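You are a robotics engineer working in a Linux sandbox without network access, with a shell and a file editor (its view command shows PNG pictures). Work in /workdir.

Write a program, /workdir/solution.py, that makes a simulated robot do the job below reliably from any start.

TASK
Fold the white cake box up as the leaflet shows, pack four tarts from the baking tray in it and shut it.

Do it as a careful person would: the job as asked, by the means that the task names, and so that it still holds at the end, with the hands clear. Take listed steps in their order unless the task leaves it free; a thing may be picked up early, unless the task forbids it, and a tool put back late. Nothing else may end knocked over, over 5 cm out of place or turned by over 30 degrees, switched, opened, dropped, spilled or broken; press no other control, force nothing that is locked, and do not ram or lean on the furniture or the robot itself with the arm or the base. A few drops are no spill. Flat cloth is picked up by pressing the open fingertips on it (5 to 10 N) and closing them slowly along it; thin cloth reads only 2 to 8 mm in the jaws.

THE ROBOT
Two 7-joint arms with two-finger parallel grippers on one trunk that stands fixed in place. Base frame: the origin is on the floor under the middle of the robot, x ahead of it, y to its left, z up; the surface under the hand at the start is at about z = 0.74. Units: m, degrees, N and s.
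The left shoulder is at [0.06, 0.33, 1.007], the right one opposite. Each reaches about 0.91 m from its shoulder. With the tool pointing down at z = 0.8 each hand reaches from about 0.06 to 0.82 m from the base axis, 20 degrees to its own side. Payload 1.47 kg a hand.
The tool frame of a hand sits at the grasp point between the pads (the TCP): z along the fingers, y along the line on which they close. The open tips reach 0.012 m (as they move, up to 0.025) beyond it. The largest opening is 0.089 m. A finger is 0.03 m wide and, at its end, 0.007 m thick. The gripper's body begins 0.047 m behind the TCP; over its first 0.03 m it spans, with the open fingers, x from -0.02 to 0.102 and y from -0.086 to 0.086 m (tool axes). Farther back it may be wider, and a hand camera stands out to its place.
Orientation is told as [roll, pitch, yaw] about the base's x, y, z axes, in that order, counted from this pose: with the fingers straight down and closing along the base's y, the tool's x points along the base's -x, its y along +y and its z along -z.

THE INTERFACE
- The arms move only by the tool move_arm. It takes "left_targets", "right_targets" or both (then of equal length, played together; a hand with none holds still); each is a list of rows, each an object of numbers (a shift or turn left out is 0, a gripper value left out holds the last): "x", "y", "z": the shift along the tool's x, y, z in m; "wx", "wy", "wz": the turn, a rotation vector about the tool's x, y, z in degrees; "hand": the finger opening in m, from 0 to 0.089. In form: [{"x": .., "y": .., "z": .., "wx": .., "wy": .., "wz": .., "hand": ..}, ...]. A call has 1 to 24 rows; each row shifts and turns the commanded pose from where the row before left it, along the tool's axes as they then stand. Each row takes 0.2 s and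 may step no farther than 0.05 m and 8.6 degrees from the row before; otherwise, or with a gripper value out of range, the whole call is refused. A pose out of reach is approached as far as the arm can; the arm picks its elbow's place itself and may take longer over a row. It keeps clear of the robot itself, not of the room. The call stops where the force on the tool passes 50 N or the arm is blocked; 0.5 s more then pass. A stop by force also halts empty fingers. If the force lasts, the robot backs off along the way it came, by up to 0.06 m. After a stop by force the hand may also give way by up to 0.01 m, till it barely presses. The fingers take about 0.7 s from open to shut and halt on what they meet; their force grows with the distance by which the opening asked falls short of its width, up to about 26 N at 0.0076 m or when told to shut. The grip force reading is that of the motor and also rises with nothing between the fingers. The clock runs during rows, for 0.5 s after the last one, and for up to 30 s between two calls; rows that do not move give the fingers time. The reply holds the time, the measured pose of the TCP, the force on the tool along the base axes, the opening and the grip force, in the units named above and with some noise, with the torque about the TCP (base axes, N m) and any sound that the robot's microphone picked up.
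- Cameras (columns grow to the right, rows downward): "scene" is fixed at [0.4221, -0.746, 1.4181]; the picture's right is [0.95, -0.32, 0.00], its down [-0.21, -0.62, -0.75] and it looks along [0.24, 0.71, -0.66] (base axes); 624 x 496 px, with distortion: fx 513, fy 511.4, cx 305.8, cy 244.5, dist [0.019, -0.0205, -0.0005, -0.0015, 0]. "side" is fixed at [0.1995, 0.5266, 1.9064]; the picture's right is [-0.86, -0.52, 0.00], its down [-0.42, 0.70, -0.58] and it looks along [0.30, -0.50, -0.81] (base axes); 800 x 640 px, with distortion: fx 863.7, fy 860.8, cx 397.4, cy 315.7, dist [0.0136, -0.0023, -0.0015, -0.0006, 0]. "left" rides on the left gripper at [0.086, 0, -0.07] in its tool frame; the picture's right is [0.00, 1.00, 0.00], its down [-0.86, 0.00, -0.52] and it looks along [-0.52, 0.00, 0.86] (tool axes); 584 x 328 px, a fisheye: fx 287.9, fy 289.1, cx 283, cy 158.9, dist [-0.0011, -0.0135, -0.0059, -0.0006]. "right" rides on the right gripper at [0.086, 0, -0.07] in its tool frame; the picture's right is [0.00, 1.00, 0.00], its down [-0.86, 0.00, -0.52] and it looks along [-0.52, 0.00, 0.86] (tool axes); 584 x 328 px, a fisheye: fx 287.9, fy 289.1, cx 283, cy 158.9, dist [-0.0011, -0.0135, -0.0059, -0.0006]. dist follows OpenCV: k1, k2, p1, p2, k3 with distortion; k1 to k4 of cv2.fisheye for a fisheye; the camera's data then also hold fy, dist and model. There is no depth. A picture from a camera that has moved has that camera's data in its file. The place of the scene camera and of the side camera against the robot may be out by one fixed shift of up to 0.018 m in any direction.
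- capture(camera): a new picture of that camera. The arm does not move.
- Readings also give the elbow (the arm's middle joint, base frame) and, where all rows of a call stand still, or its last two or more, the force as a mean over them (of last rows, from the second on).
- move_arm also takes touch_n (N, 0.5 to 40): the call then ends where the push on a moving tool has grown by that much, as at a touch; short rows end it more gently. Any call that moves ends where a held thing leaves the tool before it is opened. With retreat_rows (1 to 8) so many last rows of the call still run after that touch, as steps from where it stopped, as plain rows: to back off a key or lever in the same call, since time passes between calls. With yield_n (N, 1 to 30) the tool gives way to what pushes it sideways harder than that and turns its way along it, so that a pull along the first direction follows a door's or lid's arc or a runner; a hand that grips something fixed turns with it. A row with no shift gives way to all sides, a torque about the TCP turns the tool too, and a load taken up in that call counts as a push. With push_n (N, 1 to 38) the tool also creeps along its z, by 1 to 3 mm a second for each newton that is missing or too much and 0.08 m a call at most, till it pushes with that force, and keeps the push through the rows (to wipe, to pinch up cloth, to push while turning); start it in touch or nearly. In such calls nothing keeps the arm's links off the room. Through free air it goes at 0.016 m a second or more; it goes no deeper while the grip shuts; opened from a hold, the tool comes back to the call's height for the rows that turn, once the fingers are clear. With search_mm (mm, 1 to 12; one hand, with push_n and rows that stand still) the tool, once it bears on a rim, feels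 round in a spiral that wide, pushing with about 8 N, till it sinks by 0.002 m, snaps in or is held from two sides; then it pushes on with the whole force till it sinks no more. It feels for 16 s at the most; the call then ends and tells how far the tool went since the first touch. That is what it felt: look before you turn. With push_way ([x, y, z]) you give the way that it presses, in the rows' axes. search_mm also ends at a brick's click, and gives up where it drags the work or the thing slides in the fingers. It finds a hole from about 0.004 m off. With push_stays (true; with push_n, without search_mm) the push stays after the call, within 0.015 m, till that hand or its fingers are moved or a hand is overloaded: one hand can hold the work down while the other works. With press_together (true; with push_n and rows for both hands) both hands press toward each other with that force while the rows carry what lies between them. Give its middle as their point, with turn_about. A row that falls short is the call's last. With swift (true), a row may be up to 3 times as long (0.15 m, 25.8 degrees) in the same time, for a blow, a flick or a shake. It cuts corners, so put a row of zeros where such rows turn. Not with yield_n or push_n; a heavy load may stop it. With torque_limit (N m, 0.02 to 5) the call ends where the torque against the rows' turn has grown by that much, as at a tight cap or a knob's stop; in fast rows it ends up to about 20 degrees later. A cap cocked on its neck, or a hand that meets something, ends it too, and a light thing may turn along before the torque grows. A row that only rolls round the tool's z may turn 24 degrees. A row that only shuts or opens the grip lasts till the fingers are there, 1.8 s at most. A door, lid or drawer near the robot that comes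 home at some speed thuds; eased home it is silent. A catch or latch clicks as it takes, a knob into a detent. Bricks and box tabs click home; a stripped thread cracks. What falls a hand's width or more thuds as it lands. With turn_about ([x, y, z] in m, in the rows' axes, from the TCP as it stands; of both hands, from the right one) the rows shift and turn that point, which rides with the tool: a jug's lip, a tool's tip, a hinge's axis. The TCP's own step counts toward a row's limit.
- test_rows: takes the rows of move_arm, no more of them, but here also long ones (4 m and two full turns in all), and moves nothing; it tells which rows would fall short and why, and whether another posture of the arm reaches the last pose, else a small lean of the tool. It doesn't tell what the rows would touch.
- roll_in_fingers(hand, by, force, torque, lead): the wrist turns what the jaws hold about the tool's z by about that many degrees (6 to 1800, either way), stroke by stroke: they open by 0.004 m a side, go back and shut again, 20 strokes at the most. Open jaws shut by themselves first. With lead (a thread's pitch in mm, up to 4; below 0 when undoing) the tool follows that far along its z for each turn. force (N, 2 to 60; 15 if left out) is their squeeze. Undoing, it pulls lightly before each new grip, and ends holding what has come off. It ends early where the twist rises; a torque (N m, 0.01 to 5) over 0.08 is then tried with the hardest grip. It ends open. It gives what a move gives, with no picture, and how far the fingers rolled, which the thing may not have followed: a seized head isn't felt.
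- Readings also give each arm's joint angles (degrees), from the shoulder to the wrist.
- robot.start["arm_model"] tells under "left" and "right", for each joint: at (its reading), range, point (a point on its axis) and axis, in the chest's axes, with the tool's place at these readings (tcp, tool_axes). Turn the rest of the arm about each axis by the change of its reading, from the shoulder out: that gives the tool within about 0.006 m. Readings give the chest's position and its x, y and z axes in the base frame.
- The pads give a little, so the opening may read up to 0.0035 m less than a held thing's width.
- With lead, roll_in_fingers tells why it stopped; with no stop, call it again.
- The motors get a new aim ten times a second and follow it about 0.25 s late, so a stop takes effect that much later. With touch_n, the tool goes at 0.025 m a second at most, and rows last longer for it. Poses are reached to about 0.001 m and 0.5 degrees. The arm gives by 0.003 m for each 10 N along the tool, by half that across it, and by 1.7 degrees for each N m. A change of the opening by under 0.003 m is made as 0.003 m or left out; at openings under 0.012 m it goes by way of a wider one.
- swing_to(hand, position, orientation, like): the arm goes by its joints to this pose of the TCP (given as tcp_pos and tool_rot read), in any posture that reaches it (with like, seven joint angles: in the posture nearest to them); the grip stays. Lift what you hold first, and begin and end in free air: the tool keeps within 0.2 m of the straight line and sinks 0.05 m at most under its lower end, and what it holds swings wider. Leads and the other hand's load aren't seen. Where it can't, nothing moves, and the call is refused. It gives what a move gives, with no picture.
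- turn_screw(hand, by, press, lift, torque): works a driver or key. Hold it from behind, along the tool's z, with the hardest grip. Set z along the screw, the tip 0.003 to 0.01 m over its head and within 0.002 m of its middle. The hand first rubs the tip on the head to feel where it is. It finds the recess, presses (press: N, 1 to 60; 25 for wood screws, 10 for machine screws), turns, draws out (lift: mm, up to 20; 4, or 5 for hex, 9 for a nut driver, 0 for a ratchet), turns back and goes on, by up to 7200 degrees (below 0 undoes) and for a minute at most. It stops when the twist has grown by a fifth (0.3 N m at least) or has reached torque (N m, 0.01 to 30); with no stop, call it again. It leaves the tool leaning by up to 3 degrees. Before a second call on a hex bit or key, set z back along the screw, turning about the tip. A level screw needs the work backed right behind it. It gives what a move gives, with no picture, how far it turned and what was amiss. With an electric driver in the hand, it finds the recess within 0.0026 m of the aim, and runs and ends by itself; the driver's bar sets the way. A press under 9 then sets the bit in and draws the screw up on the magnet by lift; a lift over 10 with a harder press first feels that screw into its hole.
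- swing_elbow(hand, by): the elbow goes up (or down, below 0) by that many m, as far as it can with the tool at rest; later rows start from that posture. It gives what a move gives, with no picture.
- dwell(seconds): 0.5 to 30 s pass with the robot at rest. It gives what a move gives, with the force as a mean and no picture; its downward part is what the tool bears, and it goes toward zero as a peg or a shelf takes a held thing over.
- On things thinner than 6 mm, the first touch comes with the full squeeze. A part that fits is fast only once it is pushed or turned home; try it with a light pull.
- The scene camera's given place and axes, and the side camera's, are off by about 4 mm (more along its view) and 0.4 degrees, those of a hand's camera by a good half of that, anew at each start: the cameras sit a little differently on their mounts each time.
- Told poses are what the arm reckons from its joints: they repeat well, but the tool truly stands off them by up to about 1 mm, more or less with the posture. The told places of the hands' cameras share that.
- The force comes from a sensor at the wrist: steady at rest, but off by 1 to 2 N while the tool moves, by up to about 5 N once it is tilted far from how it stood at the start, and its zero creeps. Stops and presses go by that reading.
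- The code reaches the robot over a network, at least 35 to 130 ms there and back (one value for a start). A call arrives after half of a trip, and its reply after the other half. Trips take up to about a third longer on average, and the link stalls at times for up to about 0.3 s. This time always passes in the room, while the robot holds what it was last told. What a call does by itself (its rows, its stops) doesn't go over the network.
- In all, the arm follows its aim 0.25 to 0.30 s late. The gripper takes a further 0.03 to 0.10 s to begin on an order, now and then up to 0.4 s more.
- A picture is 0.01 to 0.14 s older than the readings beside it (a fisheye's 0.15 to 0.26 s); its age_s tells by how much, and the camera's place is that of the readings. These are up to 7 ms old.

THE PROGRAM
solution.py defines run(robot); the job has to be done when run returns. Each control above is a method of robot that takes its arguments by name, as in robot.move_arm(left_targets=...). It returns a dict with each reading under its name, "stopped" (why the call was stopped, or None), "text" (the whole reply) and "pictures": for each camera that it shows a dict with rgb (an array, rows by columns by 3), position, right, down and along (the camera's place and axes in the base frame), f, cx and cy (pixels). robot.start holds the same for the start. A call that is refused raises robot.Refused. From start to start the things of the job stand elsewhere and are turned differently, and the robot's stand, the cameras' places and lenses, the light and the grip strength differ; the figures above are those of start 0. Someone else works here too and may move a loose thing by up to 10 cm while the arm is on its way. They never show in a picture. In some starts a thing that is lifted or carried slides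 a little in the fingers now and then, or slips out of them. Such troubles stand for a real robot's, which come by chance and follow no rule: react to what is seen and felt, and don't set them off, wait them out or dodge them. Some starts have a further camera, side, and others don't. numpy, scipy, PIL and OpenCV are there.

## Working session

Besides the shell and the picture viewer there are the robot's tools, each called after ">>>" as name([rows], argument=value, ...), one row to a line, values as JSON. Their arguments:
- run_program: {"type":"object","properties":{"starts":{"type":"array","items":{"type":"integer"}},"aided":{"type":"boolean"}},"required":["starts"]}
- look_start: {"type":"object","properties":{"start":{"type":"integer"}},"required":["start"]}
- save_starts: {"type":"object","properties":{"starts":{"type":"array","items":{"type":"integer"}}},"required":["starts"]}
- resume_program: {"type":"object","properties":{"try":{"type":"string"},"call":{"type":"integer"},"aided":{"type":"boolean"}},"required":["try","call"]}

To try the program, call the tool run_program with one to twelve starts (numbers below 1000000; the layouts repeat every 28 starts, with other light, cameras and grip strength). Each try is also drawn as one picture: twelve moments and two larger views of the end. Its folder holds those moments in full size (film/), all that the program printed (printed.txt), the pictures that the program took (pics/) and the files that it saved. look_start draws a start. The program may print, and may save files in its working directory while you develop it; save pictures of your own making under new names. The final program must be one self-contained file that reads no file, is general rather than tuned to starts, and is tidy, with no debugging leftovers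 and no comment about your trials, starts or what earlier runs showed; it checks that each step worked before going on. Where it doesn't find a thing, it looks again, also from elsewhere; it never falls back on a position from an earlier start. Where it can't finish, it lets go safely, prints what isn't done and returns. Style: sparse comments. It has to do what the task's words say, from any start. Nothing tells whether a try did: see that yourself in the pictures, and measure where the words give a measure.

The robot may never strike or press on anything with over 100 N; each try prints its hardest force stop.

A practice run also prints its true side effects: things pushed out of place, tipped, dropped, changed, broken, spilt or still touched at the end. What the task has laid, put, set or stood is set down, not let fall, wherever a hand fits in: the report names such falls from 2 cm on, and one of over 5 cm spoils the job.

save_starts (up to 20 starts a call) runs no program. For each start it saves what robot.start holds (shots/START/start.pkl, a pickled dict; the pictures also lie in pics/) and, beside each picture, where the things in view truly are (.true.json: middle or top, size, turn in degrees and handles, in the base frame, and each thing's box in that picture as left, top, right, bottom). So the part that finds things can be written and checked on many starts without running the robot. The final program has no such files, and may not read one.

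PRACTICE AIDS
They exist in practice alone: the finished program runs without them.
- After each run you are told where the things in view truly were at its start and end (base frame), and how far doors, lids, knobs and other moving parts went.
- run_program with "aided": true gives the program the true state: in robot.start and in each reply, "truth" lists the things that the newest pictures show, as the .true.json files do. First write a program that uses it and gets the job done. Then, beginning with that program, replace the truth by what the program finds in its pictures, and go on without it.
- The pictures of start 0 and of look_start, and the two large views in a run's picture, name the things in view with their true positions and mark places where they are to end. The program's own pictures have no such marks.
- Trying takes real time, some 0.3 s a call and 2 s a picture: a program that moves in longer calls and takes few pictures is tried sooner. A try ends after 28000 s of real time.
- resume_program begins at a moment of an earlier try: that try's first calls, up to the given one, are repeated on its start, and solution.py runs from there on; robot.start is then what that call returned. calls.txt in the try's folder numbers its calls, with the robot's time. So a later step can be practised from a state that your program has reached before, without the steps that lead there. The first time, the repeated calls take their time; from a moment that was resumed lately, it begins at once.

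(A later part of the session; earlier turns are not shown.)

```bash
cd /workdir && rm -rf src_055; cp -r src src_057; ./L 057 'Trouble|DONE|Error|reach|again|blocked|limit|thud' | cut -c1-170 | awk '/^####/{n=0} n++<8'; grep -B12 -A22 'passed its limit' runs/057_start2018/log.txt | cut -c1-170; grep -h ' bear ' runs/057*/log.txt | sed 's/.*\[/[/'; grep -h ' holds ' runs/057*/log.txt | awk '$(NF-1)<1.6'
```

```text
#### 057_start2014 05:53:46 calls 415
DONE 668s
#### 057_start2015 05:53:46 calls 438
DONE 698s
#### 057_start2016 05:53:46 calls 440
DONE 727s
#### 057_start2017 05:53:46 calls 425
DONE 652s
#### 057_start2018 05:53:46 calls 433
   ! 139 stopped in row 4 (right hand): the force on the tool passed its limit at 50 N (the readings are from after the stop); the commanded pose is now the me
Trouble with "fold up the front wall": a hand met something in its way.
DONE 689s
#### 057_start2019 05:53:46 calls 426
DONE 713s
#### 057_start2020 05:53:46 calls 416
DONE 692s
#### 057_start2021 05:53:46 calls 437
DONE 676s
#### 057_start2022 05:53:46 calls 424
DONE 661s
#### 057_start2023 05:53:46 calls 414
DONE 644s
#### 057_start2024 05:53:46 calls 425
DONE 675s
#### 057_start33 05:53:46 calls 428
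DONE 690s
107 hold L(116,-123,78)F(0,0,0) R(1,50,7)F(2,-1,14) box(0,-1,0) ls=71 
109 ear L(54,-66,7)F(-1,-0,-0) box(0,-1,0) rfe=146 rs=69 
112 ear L(-53,-65,8)F(0,-0,0) box(0,-1,0) lfe=144 ls=67 rfe=74 
117   fit q0.96 (485,-174,182) err(0.8,-1.3,-0.8,0.5) rs~70/68 rfe~56/74 ls~67/67 lfe~39/74
== 117 172s fold in the back ears
120   fit q0.98 (485,-175,182) err(1.1,-1.6,-0.8,0.5) rfe~75/74 lfe~75/74
123 hold L(-0,-50,8)F(2,-1,15) R(115,120,78)F(0,-0,-0) box(1,-2,0) lfe=74 
125 ear R(65,45,7)F(-0,0,-0) box(0,-1,0) rbe=170 
128 ear R(-64,45,7)F(1,0,0) box(0,-1,0) lbe=169 rbe=88 
133   fit q0.98 (485,-174,182) err(1.3,-0.6,-0.8,0.4) rbe~90/88 lbe~90/87
== 133 202s fold up the front wall
137   fit q0.99 (484,-174,181) err(-0.1,-1.2,-0.8,0.5)
   ! 139 stopped in row 4 (right hand): the force on the tool passed its limit at 50 N (the readings are from after the stop); the commanded pose is now the me
Trouble with "fold up the front wall": a hand met something in its way.
139 trouble L(74,-405,261)F(-0,1,0) R(84,-45,18)F(0,-0,0)w5.3 box(-1,-0,-0) lbe=87 rs=78 
== 147 228s fold up the front wall
153   fit q0.97 (487,-174,181) err(0.5,-0.5,-0.8,0.2) rs~74/74
155 grip L(82,-405,259)F(-0,0,0) R(84,-45,16)F(-0,-0,0)w2.8 box(-0,-0,0) rs=80 
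156 tipped R(84,-67,42)F(0,0,4)w3.1 box(-1,-22,-1,42) bw=-2 fw=40 wt=2 
162   fit q0.97 (487,-174,181) err(0.4,-0.1,-0.8,0.4) fw~17/17
165   fit q0.96 (487,-174,181) err(0.4,-0.4,-0.8,0.4)
168 hold L(1,-157,78)F(-0,1,0)w79.5 R(-0,35,7)F(2,-1,19) box(0,-0,0) bw=0 fw=17 rs=74 
169 rest L(1,-152,24)F(-0,1,-0)w79.5 box(0,-0,0) 
171 up L(-0,-52,78)F(-0,-2,1)w80.4 box(0,-0,0) fw=90 iw=3 lfe=91 rfe=90 rs=70 wt=4 
176   fit q0.95 (488,-175,181) err(1.1,-0.8,-0.8,0.3) fw~44/42 rs~71/70 rfe~72/74
== 176 280s roll the front wall over and lock it
179   fit q0.99 (488,-174,181) err(0.7,-0.4,-0.8,0.4) rfe~75
182 pin L(-0,-186,105)F(-0,0,-0) R(-1,88,38)F(-0,-1,5)w89.9 box(1,-0,0) fw=37 lfe=74 ls=81 rs=85 wt=1 
184   fit q0.93 (487,-175,181) err(0.4,-0.7,-0.8,0.4) fw~38/37 rs~87/85 ls~82/81
187 roll L(-1,-52,23)F(-1,3,5) R(-1,87,29)F(1,-0,8)w91.3 box(-1,-1,0) fw=90 iw=35 lfe=90 ls=90 rs=92 wt=98 
189 off L(0,-127,119)F(-0,0,0)w66.1 box(-1,-1,0) fw=50 iw=15 wt=50 
191   fit q0.90 (488,-175,181) err(0.0,-0.6,-0.8,0.3) fw~48/50 wt~42/50 iw~28/15 rs~94/92 rfe~75/89 ls~90/91
193 pinch L(-35,-77,56)F(-1,-1,-0)w66.4 box(0,-1,0) fw=67 ls=92 
194 pinch L(-35,-64,58)F(-0,-2,0)w66.4 box(0,-1,0) fw=88 
195 pinch L(-35,-74,49)F(-0,-1,1)w37.5 box(0,2,0) fw=85 lbe=92 rbe=93 wt=52 
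[-67.5, -10.7, 101.8, 161.2, -13.9, -12.6, 139.7]
[-76.2, -14.8, 105.1, 157.0, -40.7, -13.5, 163.8]
[-74.7, -14.0, 112.2, 160.1, -8.7, -13.7, 141.8]
[-74.1, -12.1, 108.0, 162.1, -15.2, -15.4, 141.4]
[-69.3, -15.2, 95.9, 156.8, -50.1, -12.9, 172.4]
[-79.7, -12.3, 114.3, 159.7, -13.2, -14.2, 140.8]
[-74.6, -12.0, 109.1, 161.8, -14.5, -14.9, 141.2]
[-71.2, -16.3, 96.0, 162.7, -40.3, -19.4, 160.0]
[-71.7, -15.9, 101.2, 159.6, -36.5, -15.7, 160.9]
[-63.3, -11.9, 99.1, 160.6, -12.4, -11.6, 141.8]
[-71.1, -13.2, 106.9, 160.4, -13.9, -13.1, 144.4]
[-59.6, -7.9, 92.6, 165.5, -6.7, -14.7, 129.8]
356 holds L(-34,-157,66)F(0,0,-0)w46.0 box(-0,-0,0)  0.76 0.1
```

View /workdir/runs/057_start2021/film.png

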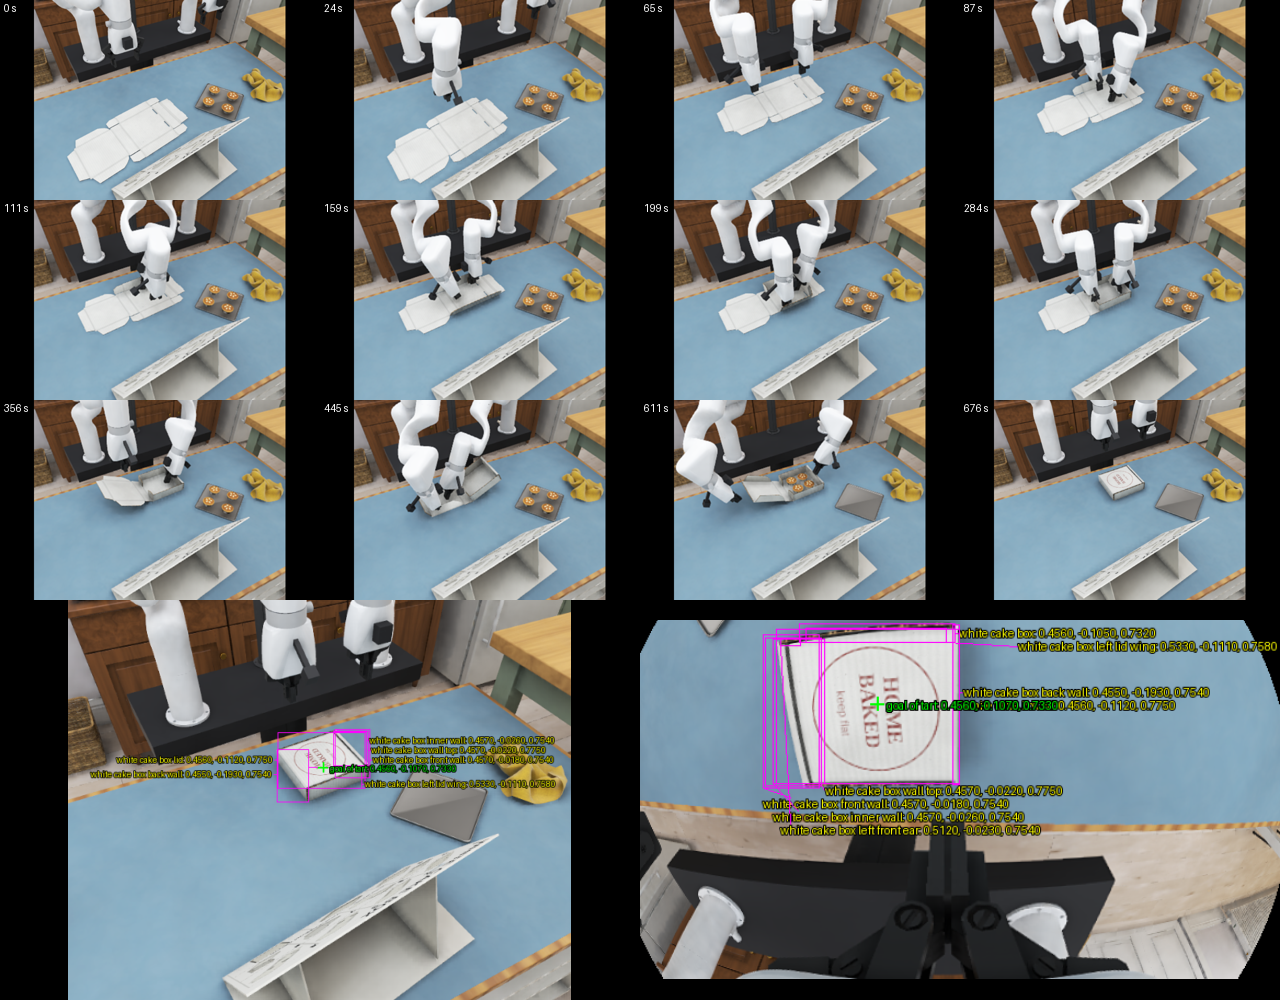

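```bash
cd /workdir && wc -l src/* && cat mk && cat src/a_head.py src/b_arms.py
```

```text
  119 src/a_head.py
  136 src/b_arms.py
   83 src/c_model.py
  247 src/d_sight.py
   94 src/dev.py
  224 src/e_job.py
  339 src/f_fold.py
  226 src/g_pack.py
   42 src/h_run.py
 1510 total
#!/usr/bin/env python3
"""mk [final] | [from=RUN:step-words[:k]] [until=words] [trouble=n]"""
import sys,glob,pickle,re,py_compile,os
os.chdir('/workdir')
a=dict(x.split('=') if '=' in x else (x,1) for x in sys.argv[1:])
s='\n\n\n'.join(open(f).read().strip('\n') for f in sorted(glob.glob('src/[a-z]_*.py')))+'\n'
if 'final' in a:
    s=re.sub(r'(?m)^ *note(_\w+)?\(.*\n','',s)
else:
    R=None
    if 'from' in a:
        run,words,*k=a['from'].split(':'); d=glob.glob(f'runs/{run}*')[0]
        R=[x for x in pickle.load(open(d+'/steps.pkl','rb')) if words in x[1]][int(k[0]) if k else 0]; print(d[5:],R[0])
    s+=f"\n\nRESUME = {R!r}\nUNTIL = {a.get('until')!r}\nMAX_TROUBLE = {a.get('trouble',99)}\n"+open('src/dev.py').read()
open('solution.py','w').write(s); py_compile.compile('solution.py',doraise=True)
"""Folds the white cake box, packs four tarts in it and shuts it.

Lengths are in mm and angles in degrees. The box frame lies on the table under the middle
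of the box's floor, with y toward the lid and z up.
"""
import re
from collections import namedtuple
from itertools import permutations

import cv2
import numpy as np
from scipy.spatial.transform import Rotation

LEFT, RIGHT = HANDS = ('left', 'right')
FINGERS_DOWN = np.diag([-1.0, 1.0, -1.0])
UP = np.array([0.0, 0.0, 1.0])
WIDE = 89.0
SHOULDER = {LEFT: np.array([60.0, 330.0, 0.0]), RIGHT: np.array([60.0, -330.0, 0.0])}
LEAST_BEARING = {LEFT: 125.0, RIGHT: -165.0}
ELBOW_UP = [70, -20, -40, 120, -15, 70, -145]
ROWS = 24
FLAT = np.array([1.0, 1.0, 0.0])


class Failure(Exception):
    """A step could not be done."""


def sin(angle):
    return np.sin(np.radians(angle))


def cos(angle):
    return np.cos(np.radians(angle))


def wrap(angle):
    return (angle + 180.0) % 360.0 - 180.0


def bearing(way):
    return np.degrees(np.arctan2(way[1], way[0]))


def distance(a, b):
    """The distance of two points as seen from above."""
    return np.hypot(a[0] - b[0], a[1] - b[1])


def near(point, others, reach):
    return any(distance(point, other) < reach for other in others)


def turn(axis, angle):
    return Rotation.from_rotvec(np.radians(angle) * np.asarray(axis, float)).as_matrix()


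def attitude(camera, lean=0.0, toward=0.0):
    """Tool axes with the camera at one bearing and the wrist leaning toward another."""
    return turn([-sin(toward), cos(toward), 0], lean) @ turn(UP, camera - 180) @ FINGERS_DOWN


def tip_depth(width):
    """How far the fingertips reach beyond the TCP."""
    return np.interp(width, [0, 15, 30, 45, 60, 75, 89], [24.3, 25, 24.8, 23.5, 21, 17.2, 12])


class Frame:
    """An upright frame on the table."""

    def __init__(self, origin, yaw):
        self.origin = np.array(origin, float)
        self.yaw = float(yaw)
        self.axes = turn(UP, yaw)

    def world(self, points):
        return np.asarray(points, float) @ self.axes.T + self.origin

    def local(self, points):
        return (np.asarray(points, float) - self.origin) @ self.axes

    def at(self, x, y, yaw=0.0):
        return Frame(self.world([x, y, 0]), self.yaw + yaw)

    def attitude(self, camera, lean=0.0, toward=0.0):
        return self.axes @ attitude(camera, lean, toward)


class Pose:
    """A hand's state: the point between its fingertips, its axes and its opening."""

    def __init__(self, tip, axes, width=0.0):
        self.tip = np.array(tip, float)
        self.axes = axes
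        self.width = float(width)

    @property
    def tcp(self):
        return self.tip - self.axes[:, 2] * tip_depth(self.width)

    def shifted(self, shift):
        return Pose(self.tip + shift, self.axes, self.width)

    def opened(self, width):
        return Pose(self.tip, self.axes, width)

    def turned(self, pivot, axis, angle):
        spin = turn(axis, angle)
        return Pose(pivot + spin @ (self.tip - pivot), spin @ self.axes, self.width)

    def arc(self, pivot, axis, angle):
        angles = np.linspace(0, angle, int(abs(angle) / 5) + 2)[1:]
        return [self.turned(pivot, axis, a) for a in angles]

    def toward(self, other, part):
        spin = Rotation.from_matrix(self.axes.T @ other.axes).as_rotvec()
        return Pose(self.tip + part * (other.tip - self.tip),
                    self.axes @ Rotation.from_rotvec(part * spin).as_matrix(),
                    self.width + part * (other.width - self.width))
class Arms:
    """Moves the hands through absolute poses and keeps track of where they are aimed."""

    def __init__(self, robot):
        self.robot = robot
        self.reading = robot.dwell(seconds=0.5)
        self.aim = {}
        for hand in HANDS:
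            self.aim[hand] = self.measured(hand, self.opening(hand))
        self.unsure = set(HANDS)
        self.clicks = 0

    def measured(self, hand, width=None):
        width = self.aim[hand].width if width is None else np.clip(width, 0, WIDE)
        angles = self.reading[hand + '_tool_rot']
        axes = Rotation.from_euler('xyz', angles, degrees=True).as_matrix() @ FINGERS_DOWN
        tcp = 1000 * np.array(self.reading[hand + '_tcp_pos'])
        return Pose(tcp + axes[:, 2] * tip_depth(width), axes, width)

    def force(self, hand):
        return np.array(self.reading[hand + '_ft_force'])

    def opening(self, hand):
        return 1000 * self.reading[hand + '_grip_width']

    def rest(self, seconds=0.5):
        self.reading = self.robot.dwell(seconds=seconds)

    def pinches(self, hand):
        """Tells whether something keeps the shut fingers apart."""
        if self.aim[hand].width > 0.1 or self.opening(hand) < 1.5:
            return False
        self.rest()
        return self.opening(hand) >= 1.5

    def unwind(self, hand, tcp):
        """Brings an arm into its elbow-up posture, with the fingers down."""
        try:
            self.reading = self.robot.swing_to(hand=hand, position=[v / 1000 for v in tcp],
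                                               orientation=[0, 0, 0], like=ELBOW_UP)
        except self.robot.Refused:
            return False
        self.aim[hand] = self.measured(hand)
        return True

    def move(self, paths, step=40.0, still=0, way=None, carrying=False, **options):
        """Plays equally long lists of poses; tells whether they were played to the end."""
        poses = {hand: [self.aim[hand]] for hand in paths}
        for goals in zip(*paths.values()):
            legs = {hand: (poses[hand][-1], goal) for hand, goal in zip(paths, goals)}
            count = max(self._row_count(a, b, step) for a, b in legs.values())
            for hand, (a, b) in legs.items():
                poses[hand] += [a.toward(b, (i + 1) / count) for i in range(count)]
        poses = {hand: path[1:] + path[-1:] * still for hand, path in poses.items()}
        while any(poses.values()):
            rows = {}
            for hand, path in poses.items():
                rows[hand + '_targets'] = list(map(self._row, [self.aim[hand]] + path, path[:ROWS]))
                if way is not None:
                    options['push_way'] = (self.aim[hand].axes.T @ way).tolist()
            self.reading = self.robot.move_arm(**rows, **options)
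            text = self.reading['text']
            self.clicks += ''.join(re.findall('heard:.*', text)).count('click')
            cut = bool(self.reading['stopped']) or 'out of reach' in text
            for hand, path in poses.items():
                self.aim[hand] = path[:ROWS][-1]
                if cut or 'push_n' in options:
                    regripped = any('hand' in row for row in rows[hand + '_targets'])
                    self.aim[hand] = self.measured(hand, self.opening(hand) if regripped else None)
                    self.unsure.add(hand)
            if 'passed its limit' in text:
                raise Failure('a hand met something in its way')
            # Card that slides off a pad ends a call just as a lost load does.
            slid = re.search(r'stopped in row (\d+).*left the tool', text)
            if cut and (carrying or not slid):
                return False
            played = max(1, int(slid[1]) - 1) if cut else ROWS
            poses = {hand: path[played:] for hand, path in poses.items()}
        return True

    def fly(self, paths, step=40.0):
        """A move that ends in free air, where the reading corrects the reckoned aim."""
        self.move(paths, step, still=1)
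        for last_try in (False, True):
            for hand in paths:
                trust = 1.0 if hand in self.unsure else 0.4
                self.aim[hand] = self.aim[hand].toward(self.measured(hand), trust)
                self.unsure.discard(hand)
            short = max(np.linalg.norm(self.aim[hand].tip - path[-1].tip) for hand, path in paths.items())
            if short < (12 if last_try else 4):
                return
            if not last_try:
                self.move({hand: path[-1:] for hand, path in paths.items()}, min(step, 20), still=1)
        raise Failure('a place is out of reach')

    def travel(self, goals):
        """Flies to poses, each hand bowing to its own side and turning the way its wrist can."""
        paths = {}
        for hand, goal in goals.items():
            start = self.aim[hand]
            begin, end = ((bearing(p.axes[:, 1]) + 90 - LEAST_BEARING[hand]) % 360 for p in (start, goal))
            unturned = goal.turned(goal.tip, UP, begin - end)
            bow = min(40, 0.4 * distance(start.tip, goal.tip)) * np.sign(SHOULDER[hand]) * [0, 1, 0]
            paths[hand] = []
            for part in (1 / 3, 2 / 3):
                pose = start.toward(unturned, part).shifted(bow)
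                paths[hand].append(pose.turned(pose.tip, UP, part * (end - begin)))
            paths[hand].append(goal)
        self.fly(paths)

    def touch(self, hand, shift, force=3.0):
        return not self.move({hand: [self.aim[hand].shifted(shift)]}, step=2.0, touch_n=force)

    def push(self, hand, force, way, shift=(0, 0, 0), step=2.0, still=0, **options):
        return self.move({hand: [self.aim[hand].shifted(shift)]}, step, still, way,
                         push_n=force, **options)

    def relief(self, hand, force):
        """The shift that makes up for how far the arm splays when it presses down so hard."""
        inward = (SHOULDER[hand] - self.aim[hand].tip) * FLAT
        return 0.25 * force * inward / np.linalg.norm(inward)

    @staticmethod
    def _row_count(a, b, step):
        spin = np.degrees(Rotation.from_matrix(a.axes.T @ b.axes).magnitude())
        return int(np.ceil(max(1, np.linalg.norm(b.tip - a.tip) / step - 1e-6, spin / 8,
                               np.linalg.norm(b.tcp - a.tcp) / 42, abs(b.width - a.width) / 22)))

    @staticmethod
    def _row(a, b):
        shift = a.axes.T @ (b.tcp - a.tcp) / 1000
        spin = Rotation.from_matrix(a.axes.T @ b.axes).as_rotvec(degrees=True)
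        row = dict(zip(('x', 'y', 'z', 'wx', 'wy', 'wz'), [*shift.tolist(), *spin.tolist()]))
        if abs(b.width - a.width) > 1e-6:
            row['hand'] = float(np.clip(b.width, 0, WIDE)) / 1000
        return row
```

```bash
cd /workdir && cat src/e_job.py
```

```text
OUTWARD = {LEFT: -90.0, RIGHT: 90.0}
CLEAR = 78.0
BLANK_MIDDLE = np.array([0.0, 62.0, 0.0])
OVERSHOOT = 1.15
SPRUNG_FRONT = {'front': 48, 'top': 42, 'inner': 30}
LOCKED_FRONT = {'front': 89.5, 'top': 86, 'inner': 93}
GATE = -HALF_Y - 70
SLOTS = ((33, 35, 0), (-33, 35, 0), (33, -31, 0), (-33, -31, 0))


class Bench:
    """What all steps share: looking, standing by, holding down and moving the card about."""

    def __init__(self, robot):
        self.arms = Arms(robot)
        self.sight = Sight(self.arms)
        self.tarts = []
        self.empty_places = []

    @property
    def box(self):
        state = self.sight.state
        return Frame([state['x'], state['y'], state['z']], state['yaw'])

    @property
    def table(self):
        return self.sight.state['z']

    def rise(self, *hands, height=CLEAR):
        lifts = {hand: self.table + height - self.arms.aim[hand].tip[2] for hand in hands}
        paths = {hand: [self.arms.aim[hand].shifted(lift * UP)] for hand, lift in lifts.items() if lift > 3}
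        if paths:
            self.arms.fly(paths, 25)

    def stand(self, height=CLEAR, **goals):
        if any(map(self.arms.pinches, goals)):
            raise Failure('the card is caught in the fingers')
        self.rise(*goals, height=height)
        self.arms.travel(goals)

    def parked(self, hand):
        y = 230 if hand == LEFT else -500
        return Pose([400, y, self.table + 260], attitude(0))

    def over_box(self, y, height, camera):
        return Pose(self.box.world([0, y, height]), self.box.attitude(camera))

    def go_home(self):
        """Lifts the hands high over the work and brings the arms into a good posture."""
        arms = self.arms
        for hand in HANDS:
            arms.move({hand: [arms.aim[hand].shifted(UP * max(0, self.table + 260 - arms.aim[hand].tip[2]))]})
        homes = {RIGHT: (480, -220, self.table + 290), LEFT: (480, 180, self.table + 290)}
        for hand in [hand for hand in homes if not arms.unwind(hand, homes[hand])]:
            arms.unwind(hand, homes[hand])

    def let_go(self):
        """Sets down whatever the fingers hold and takes the hands off the work."""
        arms = self.arms
        for hand in HANDS:
            if arms.pinches(hand):
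                arms.touch(hand, UP * min(0, self.table + 14 - arms.aim[hand].tip[2]))
            pose = arms.aim[hand] = arms.measured(hand, arms.opening(hand))
            arms.unsure.add(hand)
            if pose.width > 1.5:
                pose = pose.opened(min(WIDE, pose.width + 20))
                arms.move({hand: [pose]}, still=2)
            back = np.clip(self.table + 170 - pose.tip[2], 0, 90)
            arms.move({hand: [pose.shifted(-back * pose.axes[:, 2])]}, 15)
        self.go_home()

    def locate(self, loose=None):
        """Finds the card from where the hands are, else from higher up and other sides."""
        if self.sight.track(loose, 130):
            return
        for x, camera in ((480, 180), (520, 0)):
            self.stand(230, left=Pose([x, 90, self.table + 270], attitude(camera)),
                       right=Pose([x, -280, self.table + 270], attitude(camera)))
            if self.sight.track(loose, 300, range(0, 360, 4)):
                return
        raise Failure('the box is not to be seen')

    def approach(self, stations, height=CLEAR, loose=None):
        """Brings the hands to poses that depend on the box, and follows it if it was moved."""
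        for _ in range(4):
            before = self.box
            self.stand(height, **stations())
            self.locate(loose)
            if distance(before.origin, self.box.origin) > 35 or abs(wrap(before.yaw - self.box.yaw)) > 10:
                raise Failure('the box has moved')
            if distance(before.origin, self.box.origin) < 8:
                return

    def holder(self, hand, x, y, z=CLEAR):
        return Pose(self.box.world([x, y, z]), self.box.attitude(OUTWARD[hand], 20, OUTWARD[hand]))

    def hold_down(self, hand, force, against=(0, 0, 0)):
        """Presses the card under the hand on the table and takes the arm's side load off it."""
        arms = self.arms
        aim = arms.aim[hand]
        arms.fly({hand: [aim.shifted(UP * (self.table + 13 - aim.tip[2]))]}, step=20)
        arms.touch(hand, -15 * UP)
        arms.push(hand, force, -UP, arms.relief(hand, force), still=3, push_stays=True)
        side = (arms.force(hand) + against) * FLAT
        if np.linalg.norm(side) > 3:
            arms.push(hand, force, -UP, 0.5 * side, still=1, push_stays=True)
        note('hold', self)

    def pinch(self, hand, pose, thickness):
        """Shuts the fingers at a pose and makes sure that they hold card of this thickness."""
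        self.arms.fly({hand: [pose]}, 20)
        self.arms.move({hand: [pose.opened(0)]}, still=2)
        note('grip', self)
        if not 0.5 * thickness < self.arms.opening(hand) < thickness + 4:
            raise Failure('the fingers missed the card')
        return pose.opened(0)

    def see_tarts(self):
        return find_tarts(self.sight.views([LEFT])[0], self.sight.state, TART_RIM)

    def survey_tarts(self, wanted):
        """Looks for the tarts outside the box, from further places while some are missing."""
        self.tarts = []
        for x, y, camera in ((560, 180, 180), (620, 330, 200), (620, 40, 200), (480, 120, 0)):
            self.stand(left=Pose([x, y, self.table + 220], attitude(camera), 68))
            for tart in self.see_tarts():
                if not (self.in_box(tart) or near(tart, self.tarts, 35) or near(tart, self.empty_places, 15)):
                    self.tarts.append(tart)
            if len(self.tarts) >= wanted:
                break

    def in_box(self, point):
        return max(abs(self.box.local(point)[:2])) < HALF_X

    def free_place(self, x, y, middle, room):
        """A place for the box, its front to the left, with its middle that far from the tarts."""
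        place = Frame([x, y, self.table], 180)
        while near(place.world(middle), self.tarts, room) and place.origin[1] > y - 90:
            place = place.at(0, 5)
        return place

    def look_around(self):
        self.arms.move({hand: [self.arms.aim[hand].opened(0)] for hand in HANDS})
        self.go_home()
        self.sight.slack = {'z': 8.0, **Sight.MOUNTS}
        if not self.sight.track(span=300, turns=range(0, 360, 4)):
            self.locate()
        self.survey_tarts(4)

    def drag_spots(self, goal):
        """Two small panels that lie flat and stay side by side before the robot on the way to goal."""
        middles = [points.mean(axis=0) for points in np.split(card_shape(self.sight.state)[0], PANEL_ENDS[:-1])]
        parents = [parent for parent, _, _ in PANELS.values()]
        flat = [self.box.local(middle) * FLAT for name, middle in zip(PANELS, middles)
                if name not in parents and middle[2] < self.table + 8]

        def merit(pair):
            x, y, _ = np.array([frame.world(pair) for frame in (self.box, goal)]).T
            reach = max(distance((x[i], y[i]), SHOULDER[hand]).max() for i, hand in enumerate(HANDS))
            slipped = [spot + 0.3 * (spot - goal.local(self.box.world(spot))) for spot in pair]
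            return (min(y[0] - y[1]) - 20 * max(0, reach - 715) - 4 * max(0, 400 - x.min())
                    + 110 * sum(map(on_blank, slipped)))

        if min((spot[1] for spot in flat), default=1) > 0:
            flat += [BLANK_MIDDLE * -1, BLANK_MIDDLE * 4]
        return dict(zip(HANDS, max(permutations(flat, 2), key=merit)))

    def slide_blank(self, goal):
        """One stroke toward the goal with fingertips pressed on the card; two hands also turn it."""
        arms, start = self.arms, self.box
        middle = start.world(BLANK_MIDDLE)
        shift = (goal.world(BLANK_MIDDLE) - middle) * FLAT
        far = np.linalg.norm(shift) > 60
        spin = 0.0 if far else np.clip(wrap(goal.yaw - start.yaw), -40, 40)

        def stage(part):
            return Frame(middle + part * shift, start.yaw + part * spin).at(*-BLANK_MIDDLE[:2])

        def pose(hand, height):
            axes = attitude(-OUTWARD[hand], 15, -OUTWARD[hand])
            return Pose(start.world(spots[hand]) + height * UP - 15 * axes[:, 0], axes)

        spots = {RIGHT: BLANK_MIDDLE} if far else self.drag_spots(stage(OVERSHOOT))
        if far:
            self.stand(left=self.parked(LEFT))
        self.stand(**{hand: pose(hand, CLEAR) for hand in spots})
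        self.locate()
        if distance(start.origin, self.box.origin) > 9:
            return
        arms.fly({hand: [pose(hand, 16)] for hand in spots}, 20)
        for hand in spots:
            if not arms.touch(hand, -30 * UP):
                raise Failure('the table is not where it looks to be')
        corners = [arms.aim[hand].tip + 15 * arms.aim[hand].axes[:, 0] for hand in spots]
        self.sight.expect({'z': np.mean(corners, axis=0)[2] - CARD}, 0.2)
        note('touch', self, round(self.table, 1))
        arms.move({hand: [arms.aim[hand].shifted(arms.relief(hand, 9))] for hand in spots}, still=4, way=-UP, push_n=9)
        parts = np.linspace(0, OVERSHOOT, 2 + int(abs(spin) / 10))[1:]
        arms.move({hand: [arms.aim[hand].shifted(stage(part).world(spot) - start.world(spot)) for part in parts]
                   for hand, spot in spots.items()}, 8, way=-UP, push_n=9)
        note('slid', self, shift.round(), round(spin))
        self.rise(*spots, height=130)
        self.sight.state.update(x=stage(1).origin[0], y=stage(1).origin[1], yaw=stage(1).yaw)
        self.locate()

    def place_blank(self, leeway=1.0):
        """Slides the card to where both hands reach all of it."""
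        for _ in range(14):
            goal = self.free_place(492, -180, BLANK_MIDDLE, 345)
            if distance(goal.origin, self.box.origin) < 12 * leeway and abs(wrap(goal.yaw - self.box.yaw)) < 3 * leeway:
                return
            self.slide_blank(goal)
        raise Failure('the blank does not slide')

    def calibrate(self):
        self.place_blank()
        views = []
        for height, left, right in ((150, (-70, 180), (190, 180)), (110, (-90, -90), (150, 90))):
            self.stand(left=self.over_box(left[0], height, left[1]),
                       right=self.over_box(right[0], height, right[1]))
            views += self.sight.views()
        if not self.sight.calibrate(views):
            raise Failure('the views of the blank disagree')
        self.sight.slack = {}
```

```bash
cd /workdir && cat src/f_fold.py
```

```text
class Folder(Bench):
    """The folds of the leaflet."""

    def check_folds(self, names, angle, least, most=105):
        """Makes sure that folds which should spring back to this angle have taken."""
        folded = dict.fromkeys(names, angle)
        self.sight.expect(folded)
        self.locate(dict.fromkeys(names, (0, most)))
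        if min(self.sight.state[name] for name in names) < least:
            raise Failure('the fold did not take')
        self.sight.expect(folded)

    def lift_edge(self, crease):
        """Lifts a flat side by pressing a pad against its edge; crease's x points at the edge."""
        arms, width, force = self.arms, 80.0, 13
        # The lean keeps the idle finger off the card; a push away from the robot takes some of it out.
        axes = crease.attitude(90 - crease.yaw + self.box.yaw, 4.5 - crease.axes[0, 0])
        above = Pose(crease.world([WALL + 6 - width / 2, 0, 10]), axes, width)
        arms.fly({RIGHT: [above.shifted(UP * (arms.aim[RIGHT].tip[2] - above.tip[2])), above]}, 25)
        arms.touch(RIGHT, -15 * UP)
        note('table', self)
        low = arms.aim[RIGHT].tip[2]
        arms.push(RIGHT, force, -crease.axes[:, 0], -0.7 * UP, still=7)
        note('edge', self)
        angle = 0.0
        for _ in range(10):
            sweep = 10 if angle < 5 else min(16, 48 - angle)
            middle = angle + sweep / 2
            along = crease.axes @ [-sin(middle), 0, cos(middle)] * np.radians(sweep) * WALL
            inward = crease.axes @ [-cos(middle), 0, -sin(middle)]
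            if not arms.push(RIGHT, force, inward, along, carrying=True):
                arms.push(RIGHT, force, inward, still=5)
            angle = np.degrees(np.arcsin(np.clip((arms.aim[RIGHT].tip[2] - low) / WALL, 0, 1)))
            if -arms.force(RIGHT) @ inward < 0.3 * force or angle > 45:
                break
        note('lift', self)

    def fold_side(self, side):
        arms, name = self.arms, ('side', side)

        def crease():
            return self.box.at(side * HALF_X, 22, 90 - 90 * side)

        def pose(out, z):
            return Pose(crease().world([out, 0, z]), self.box.attitude(90, 10, 90 - 90 * side))

        self.place_blank(3)
        self.approach(lambda: {LEFT: self.holder(LEFT, -45 * side, 0), RIGHT: pose(20, CLEAR)},
                      loose={name: (0, 90)} if name in self.sight.slack else None)
        self.hold_down(LEFT, 32, 4 * crease().axes[:, 0])
        self.sight.track()
        if self.sight.state[name] < 14:
            self.lift_edge(crease())
            arms.fly({RIGHT: [arms.aim[RIGHT].shifted(crease().axes @ [30, 0, 0])]}, 8)
            arms.fly({RIGHT: [arms.aim[RIGHT].shifted(35 * UP), pose(50, CLEAR)]}, 25)
            self.sight.expect({name: 22})
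            if self.sight.track({name: (0, 45)}) and self.sight.state[name] < 8:
                raise Failure('the edge slipped off the finger')
        arms.fly({RIGHT: [pose(60, 50), pose(58, 3)]}, 20)
        arms.move({RIGHT: [pose(*p) for p in ((50, 3), (40, 18), (25, 26), (-5, 26), (-19, 25))]}, 6)
        arms.push(RIGHT, 8, -UP, still=5)
        note('over', self)
        arms.fly({RIGHT: [pose(0, 34), pose(25, 40), pose(45, CLEAR)]}, 12)
        self.rise(LEFT)
        self.check_folds([name], 71, 58)

    def fold_ears(self, end):
        arms = self.arms
        folder, holder = (LEFT, RIGHT) if end < 0 else (RIGHT, LEFT)
        names = [('front ear' if end < 0 else 'back ear', side) for side in SIDES]
        sweep = [(4, 38, 14), (27, 28, 12), (35, 5, 9)]
        sweep += [(28, -18, 7)] if end < 0 else [(30, -25, 7), (17, -38, 7)]

        def pose(side, inward, outward, z):
            return Pose(self.box.world([side * (HALF_X - inward), end * (EAR_Y + outward), z]),
                        self.box.attitude(OUTWARD[folder]))

        self.place_blank(3)
        self.approach(lambda: {holder: self.holder(holder, 0, -50 * end), folder: pose(1, -34, 38, CLEAR)})
        self.hold_down(holder, 15)
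        for side in SIDES:
            arms.fly({folder: [pose(side, -34, 38, CLEAR), pose(side, -34, 38, 14)]}, 30)
            arms.move({folder: [pose(side, *p) for p in sweep]}, 8)
            note('ear', self)
            arms.fly({folder: [pose(side, *p) for p in (*sweep[:1:-1], (36, 38, 20), (36, 38, CLEAR))]}, 15)
        self.rise(holder)
        self.check_folds(names, 82 + 7 * end, 35, 96)

    def front_finger(self, out, z, lean=0.0, width=0.0):
        """The left hand at the front crease, told by the inner tip of its outer finger."""
        middle = [0, -HALF_Y - out + width / 2 * cos(lean), z + width / 2 * sin(lean)]
        return Pose(self.box.world(middle), self.box.attitude(180, lean, -90), width)

    def crease_front(self):
        """Tips the blank onto its front wall, which then stands clear of the table."""
        arms = self.arms

        def grip(z):
            return Pose(self.box.world([HALF_X + z * sin(10), -45, z]), self.box.attitude(90, 10, 0), 36)

        self.place_blank(3)
        self.stand(left=self.parked(LEFT))
        self.approach(lambda: {RIGHT: grip(110)})
        held = self.pinch(RIGHT, grip(16), CARD)
        arc = held.arc(self.box.world([0, -HALF_Y, 0]), self.box.axes[:, 0], 42)
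        tipped = arms.move({RIGHT: arc}, carrying=True)
        note('tipped', self)
        if not (tipped and arms.move({RIGHT: arc[::-1] + [held]}, carrying=True)):
            raise Failure('the blank slipped out of the fingers')
        arms.move({RIGHT: [grip(16)]})
        arms.fly({RIGHT: [grip(CLEAR)]}, 25)
        self.stand(left=self.front_finger(110, CLEAR, 0, 80), right=self.holder(RIGHT, 0, 35))
        self.check_folds(['front'], 17, 5, 45)

    def raise_front(self):
        arms, finger = self.arms, self.front_finger
        if self.sight.state['front'] < 5:
            self.crease_front()
        self.place_blank(3)
        self.approach(lambda: {LEFT: finger(110, CLEAR, 0, 80), RIGHT: self.holder(RIGHT, 0, 35)})
        self.hold_down(RIGHT, 20)
        arms.fly({LEFT: [finger(110, 50, 12, 80), finger(101, 6, 26, 80)]}, 12)
        note('rest', self)
        path = ((87, 6), (83, 22), (77, 42), (62, 57), (45, 63), (25, 62), (10, 59), (-1, 56))
        arms.move({LEFT: [finger(out, z, 30, 80) for out, z in path]}, 5)
        note('up', self)
        arms.fly({LEFT: [finger(75, 60, 30, 80), finger(85, 100, 20, 80)]}, 12)
        self.rise(RIGHT)
        self.check_folds(['front'], 44, 30, 75)

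    def square_sides(self):
        """Stands the sides upright by pressing their back ears down, which also pins the box."""

        def pose(x, z, roll):
            return Pose(self.box.world([x, 88, z]), self.box.attitude(90, roll, 0), WIDE)

        self.arms.fly({RIGHT: [pose(8, CLEAR, 9), pose(8, 62, 9)]})
        self.arms.move({RIGHT: [pose(*p) for p in ((8, 48, 9), (-5, 47, 9), (-5, 41, 0), (0, 41, 0))]}, 4)
        self.arms.push(RIGHT, 8, -UP, still=4, push_stays=True)
        note('pin', self)
        self.sight.expect({('side', side): 90 for side in SIDES})

    def roll_front(self):
        """Rolls the front wall over the ears."""
        arms, finger = self.arms, self.front_finger
        self.square_sides()
        self.sight.track()
        arms.fly({LEFT: [finger(104, 80, 20), finger(98, 42, 20)]}, 25)
        path = ((84, 46, 20), (62, 64, 20), (35, 79, 15), (8, 85, 5), (-12, 78), (-26, 63), (-40, 46),
                (-40, 30), (-31, 18))
        arms.move({LEFT: [finger(*p) for p in path]}, 6)
        note('roll', self)
        arms.move({LEFT: [finger(-42, 20), finger(-54, 50, 5)]}, 6)
        arms.fly({LEFT: [finger(-50, 115, 10), finger(70, 105, 25, 66)]}, 25)
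        note('off', self)
        self.sight.expect(SPRUNG_FRONT, 12)
        self.sight.track()

    def wall_jaws(self, *place):
        """The left hand astride the front wall, so far along it that the right hand has room, too."""
        return self.front_finger(*place).shifted(-35 * self.box.axes[:, 0])

    def squeeze_front(self):
        arms, jaws = self.arms, self.wall_jaws
        arms.fly({LEFT: [jaws(75, 70, 42, 66), jaws(42, 29, 42, 66)]}, 25)
        path = ((15, 34, 42, 66), (1.4, 36, 42, 66), (1.4, 36, 42, 38), (1.4, 36, 20, 37), (1.4, 33, 0, 37),
                (1.4, 19, 0, 32))
        for p in path:
            arms.move({LEFT: [jaws(*p)]}, 5, still=1)
            note('pinch', self)
        # Sides that lean inward would catch under the wall's top and keep the tabs out of their slots.
        self.rise(RIGHT)
        note('freed', self)
        for p in ((3, 9, -5, 25), (3, 11, -5, 20)):
            arms.move({LEFT: [jaws(*p)]}, 5, still=1)
            note('pinch', self)
        for _ in range(3):
            for p in ((1.4, 12, 0, 16), (1.4, 13, 5, 12), (1.4, 13, 8, 8)):
                arms.move({LEFT: [jaws(*p)]}, 5, still=1)
                note('pinch', self)
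            arms.move({LEFT: [jaws(-4, 13)]}, still=4)
            note('shut', self)
            thickness = arms.opening(LEFT)
            if thickness < 12:
                break
            arms.move({LEFT: [jaws(3, 13, 0, thickness + 6), jaws(3, 9, -5, thickness + 6)]}, 5, still=1)
            note('again', self)
        if not 7 < thickness < 14:
            raise Failure('the front wall did not roll over')

    def sink_tabs(self):
        """Bears on the squeezed wall with the other hand, so that its tabs sink in as the squeeze ends."""
        arms = self.arms
        path = [self.over_box(110, CLEAR, 90)]
        path += [Pose(self.box.world(tip), self.box.attitude(90, lean, 20))
                 for tip, lean in (((55, 10, 85), 12), ((72, -60, 80), 27), ((66, -EAR_Y, 62), 29))]
        arms.fly({RIGHT: path[1:]}, 25)
        arms.touch(RIGHT, -16 * UP)
        arms.push(RIGHT, 16, -UP, arms.relief(RIGHT, 16), still=3, push_stays=True)
        note('bear', self, arms.reading['right_joint angles'])
        arms.move({LEFT: [self.wall_jaws(11, 13, 0, 30)]}, still=3)
        note('opened', self)
        self.sight.expect(LOCKED_FRONT, 1)
        self.sight.expect({(name, side): 89 for name in ('side', 'front ear') for side in SIDES}, 1)
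        self.rise(LEFT)
        arms.fly({RIGHT: path[::-1]}, 25)

    def lock_front(self):
        arms, finger = self.arms, self.front_finger
        self.approach(lambda: {LEFT: finger(100, 105, 20), RIGHT: self.over_box(88, CLEAR, 90).opened(WIDE)},
                      loose={'front': (20, 92)})
        if 'top' in self.sight.slack:
            self.sight.track({'front': (20, 92), 'top': (0, 90), 'inner': (0, 96)},
                             guesses=[SPRUNG_FRONT, LOCKED_FRONT])
        if self.sight.state['front'] < 80:
            arms.clicks = 0
            self.roll_front()
            self.squeeze_front()
            self.sink_tabs()
        for force in (30, 33, 36):
            self.stand(left=finger(-3, CLEAR))
            self.check_folds(['front'], 89, 80, 92)
            arms.fly({LEFT: [finger(-3, CLEAR), finger(-3, 52)]}, 20)
            arms.touch(LEFT, -12 * UP)
            arms.push(LEFT, force, -UP, arms.relief(LEFT, force), 1, still=6)
            note('press', self)
            self.rise(LEFT)
            if arms.clicks >= 2:
                break
            arms.fly({LEFT: [finger(11, CLEAR, 0, 30)]})
            self.check_folds(['front'], 89, 80, 92)
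            self.pinch(LEFT, finger(11, 8, 0, 30), 10)
            arms.move({LEFT: [finger(11, 8, 0, 30)]}, still=1)
        self.rise(*HANDS, height=110)
        self.check_folds(['front'], 89, 84, 92)
        note('locked', self, arms.clicks)
        if arms.clicks < 2:
            raise Failure('the tabs did not click home')
        self.sight.expect({'front': 89.5}, 0.5)

    def fold_back(self):
        """Takes the tray by its front wall, slides it to the packing place and tips it onto its back wall."""
        arms = self.arms

        def grip(frame, z=14):
            return Pose(frame.world([0, -EAR_Y, z]), frame.attitude(180))

        self.stand(left=self.parked(LEFT))
        self.approach(lambda: {RIGHT: grip(self.box, 110).opened(40)}, 110)
        self.pinch(RIGHT, grip(self.box).opened(40), 10)
        start, goal = self.box, self.free_place(458, -112, (0, 0, 0), 210)
        if not arms.move({RIGHT: [grip(start).toward(grip(goal), 0.5), grip(goal)]}, 15, carrying=True):
            raise Failure('the box slipped out of the fingers')
        self.sight.state.update(x=goal.origin[0], y=goal.origin[1], yaw=goal.yaw)
        self.sight.expect({'back': 28})
        arc = grip(goal).arc(goal.world([0, HALF_Y, 0]), goal.axes[:, 0], -90)
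        if not arms.move({RIGHT: arc + arc[::-1] + [grip(goal)]}, carrying=True):
            raise Failure('the box slipped out of the fingers')
        arms.move({RIGHT: [grip(goal).opened(40)]})
        self.stand(150, right=Pose(goal.world([-60, 130, 200]), goal.attitude(180)))
        self.check_folds(['back'], 28, 18, 60)

    @property
    def lid_slope(self):
        return self.sight.state['back'] + self.sight.state['lid']

    def on_lid(self, x, along):
        """A point on the open lid, measured from the back crease."""
        return self.lid_point(x, along - WALL, 0, self.sight.state['back'], self.sight.state['lid'])

    def lid_point(self, x, along, depth, back, lid):
        """A point measured from the lid's hinge, with back wall and lid folded by these angles."""
        slope = back + lid
        y = HALF_Y + WALL * cos(back) + along * cos(slope) - depth * sin(slope)
        z = CARD / 2 + WALL * sin(back) + along * sin(slope) + depth * cos(slope)
        return self.box.world([x, y, z])

    def bend(self, grip, pivot, axis, angle, back):
        """Pinches a panel of the lid and turns it about its crease."""
        arms = self.arms
        arms.fly({RIGHT: [grip.shifted(-back * grip.axes[:, 2])]})
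        arc = self.pinch(RIGHT, grip, CARD).arc(pivot, axis, angle)
        arms.move({RIGHT: arc})
        note('bent', self)
        arms.move({RIGHT: [arc[-5], arc[-9], arc[-9].opened(26)]})
        arms.fly({RIGHT: [arms.aim[RIGHT].shifted(-back * arms.aim[RIGHT].axes[:, 2])]})

    def fold_lid_edges(self):
        state = self.sight.state
        self.approach(lambda: {LEFT: self.holder(LEFT, 0, -35),
                               RIGHT: Pose(self.box.world([-60, 200, 220]), self.box.attitude(180))},
                      loose={'back': (9, 60)})
        self.hold_down(LEFT, 20)
        self.sight.track()
        axes = self.box.attitude(180, 90 - self.lid_slope, 90)
        self.arms.fly({RIGHT: [Pose(self.on_lid(0, 290) + 60 * UP, axes, 60)]})
        for side in SIDES:
            if state['wing', side] < 25:
                self.bend(Pose(self.on_lid(side * (WING_X + 24), 168), axes, 60),
                          self.on_lid(side * WING_X, 168), axes[:, 2], side * 100, 100)
                self.sight.expect({('wing', side): 49})
        if state['flap'] < 25:
            self.bend(Pose(self.on_lid(0, 216), axes, 70), self.on_lid(0, 206), self.box.axes[:, 0], 105, 55)
            self.sight.expect({'flap': 52})
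        self.rise(LEFT)
        self.stand(200, right=self.over_box(250, 200, 90))
        self.check_folds(['flap', *WINGS], 50, 25, 75)

    def crease_wings(self):
        """Presses the wings flat on the lid, so that they spring back no farther than upright."""
        arms = self.arms

        def holder(y, z):
            return Pose(self.box.world([0, y, z]), self.box.attitude(180, 20, -90))

        def pose(side, out, z):
            axes = turn(self.box.axes[:, 0], -15) @ self.box.attitude(90, 10, 90 - 90 * side)
            return Pose(self.box.world([side * (WING_X + out), 252, z + 4]), axes)

        self.approach(lambda: {LEFT: holder(150, 125), RIGHT: pose(1, 55, 190)}, 125, {'back': (0, 60)})
        _, y, z = self.box.local(self.on_lid(0, 103))
        arms.fly({LEFT: [holder(y - 8, z + 20)]}, 20)
        arms.move({LEFT: [holder(y, z + 4), holder(188, z / 2 + 8), holder(190, 13)]}, 8)
        self.hold_down(LEFT, 24)
        for side in SIDES:
            arms.fly({RIGHT: [pose(side, 50, 75), pose(side, 45, 15)]}, 25)
            arms.move({RIGHT: [pose(side, *p) for p in ((25, 16), (5, 20), (-10, 21), (-23, 16))]}, 6)
            note('wing', self)
            arms.push(RIGHT, 11, -UP, still=10)
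            note('over', self)
            arms.fly({RIGHT: [pose(side, -15, 34), pose(side, 0, 75)]}, 12)
        arms.fly({RIGHT: [pose(-1, 55, 75), pose(-1, 55, 200)]})
        arms.move({LEFT: [holder(188, z / 2 + 20), holder(y, z + 20), holder(y - 15, z + 45)]}, 6)
        self.stand(150, left=self.over_box(0, 170, 180))
        self.sight.expect(dict.fromkeys(WINGS, 91))
        self.locate({'back': (0, 60)})
        self.check_folds(WINGS, 91, 76)
        self.sight.expect(dict.fromkeys(WINGS, 91), 1)
        note('creased', self)
```

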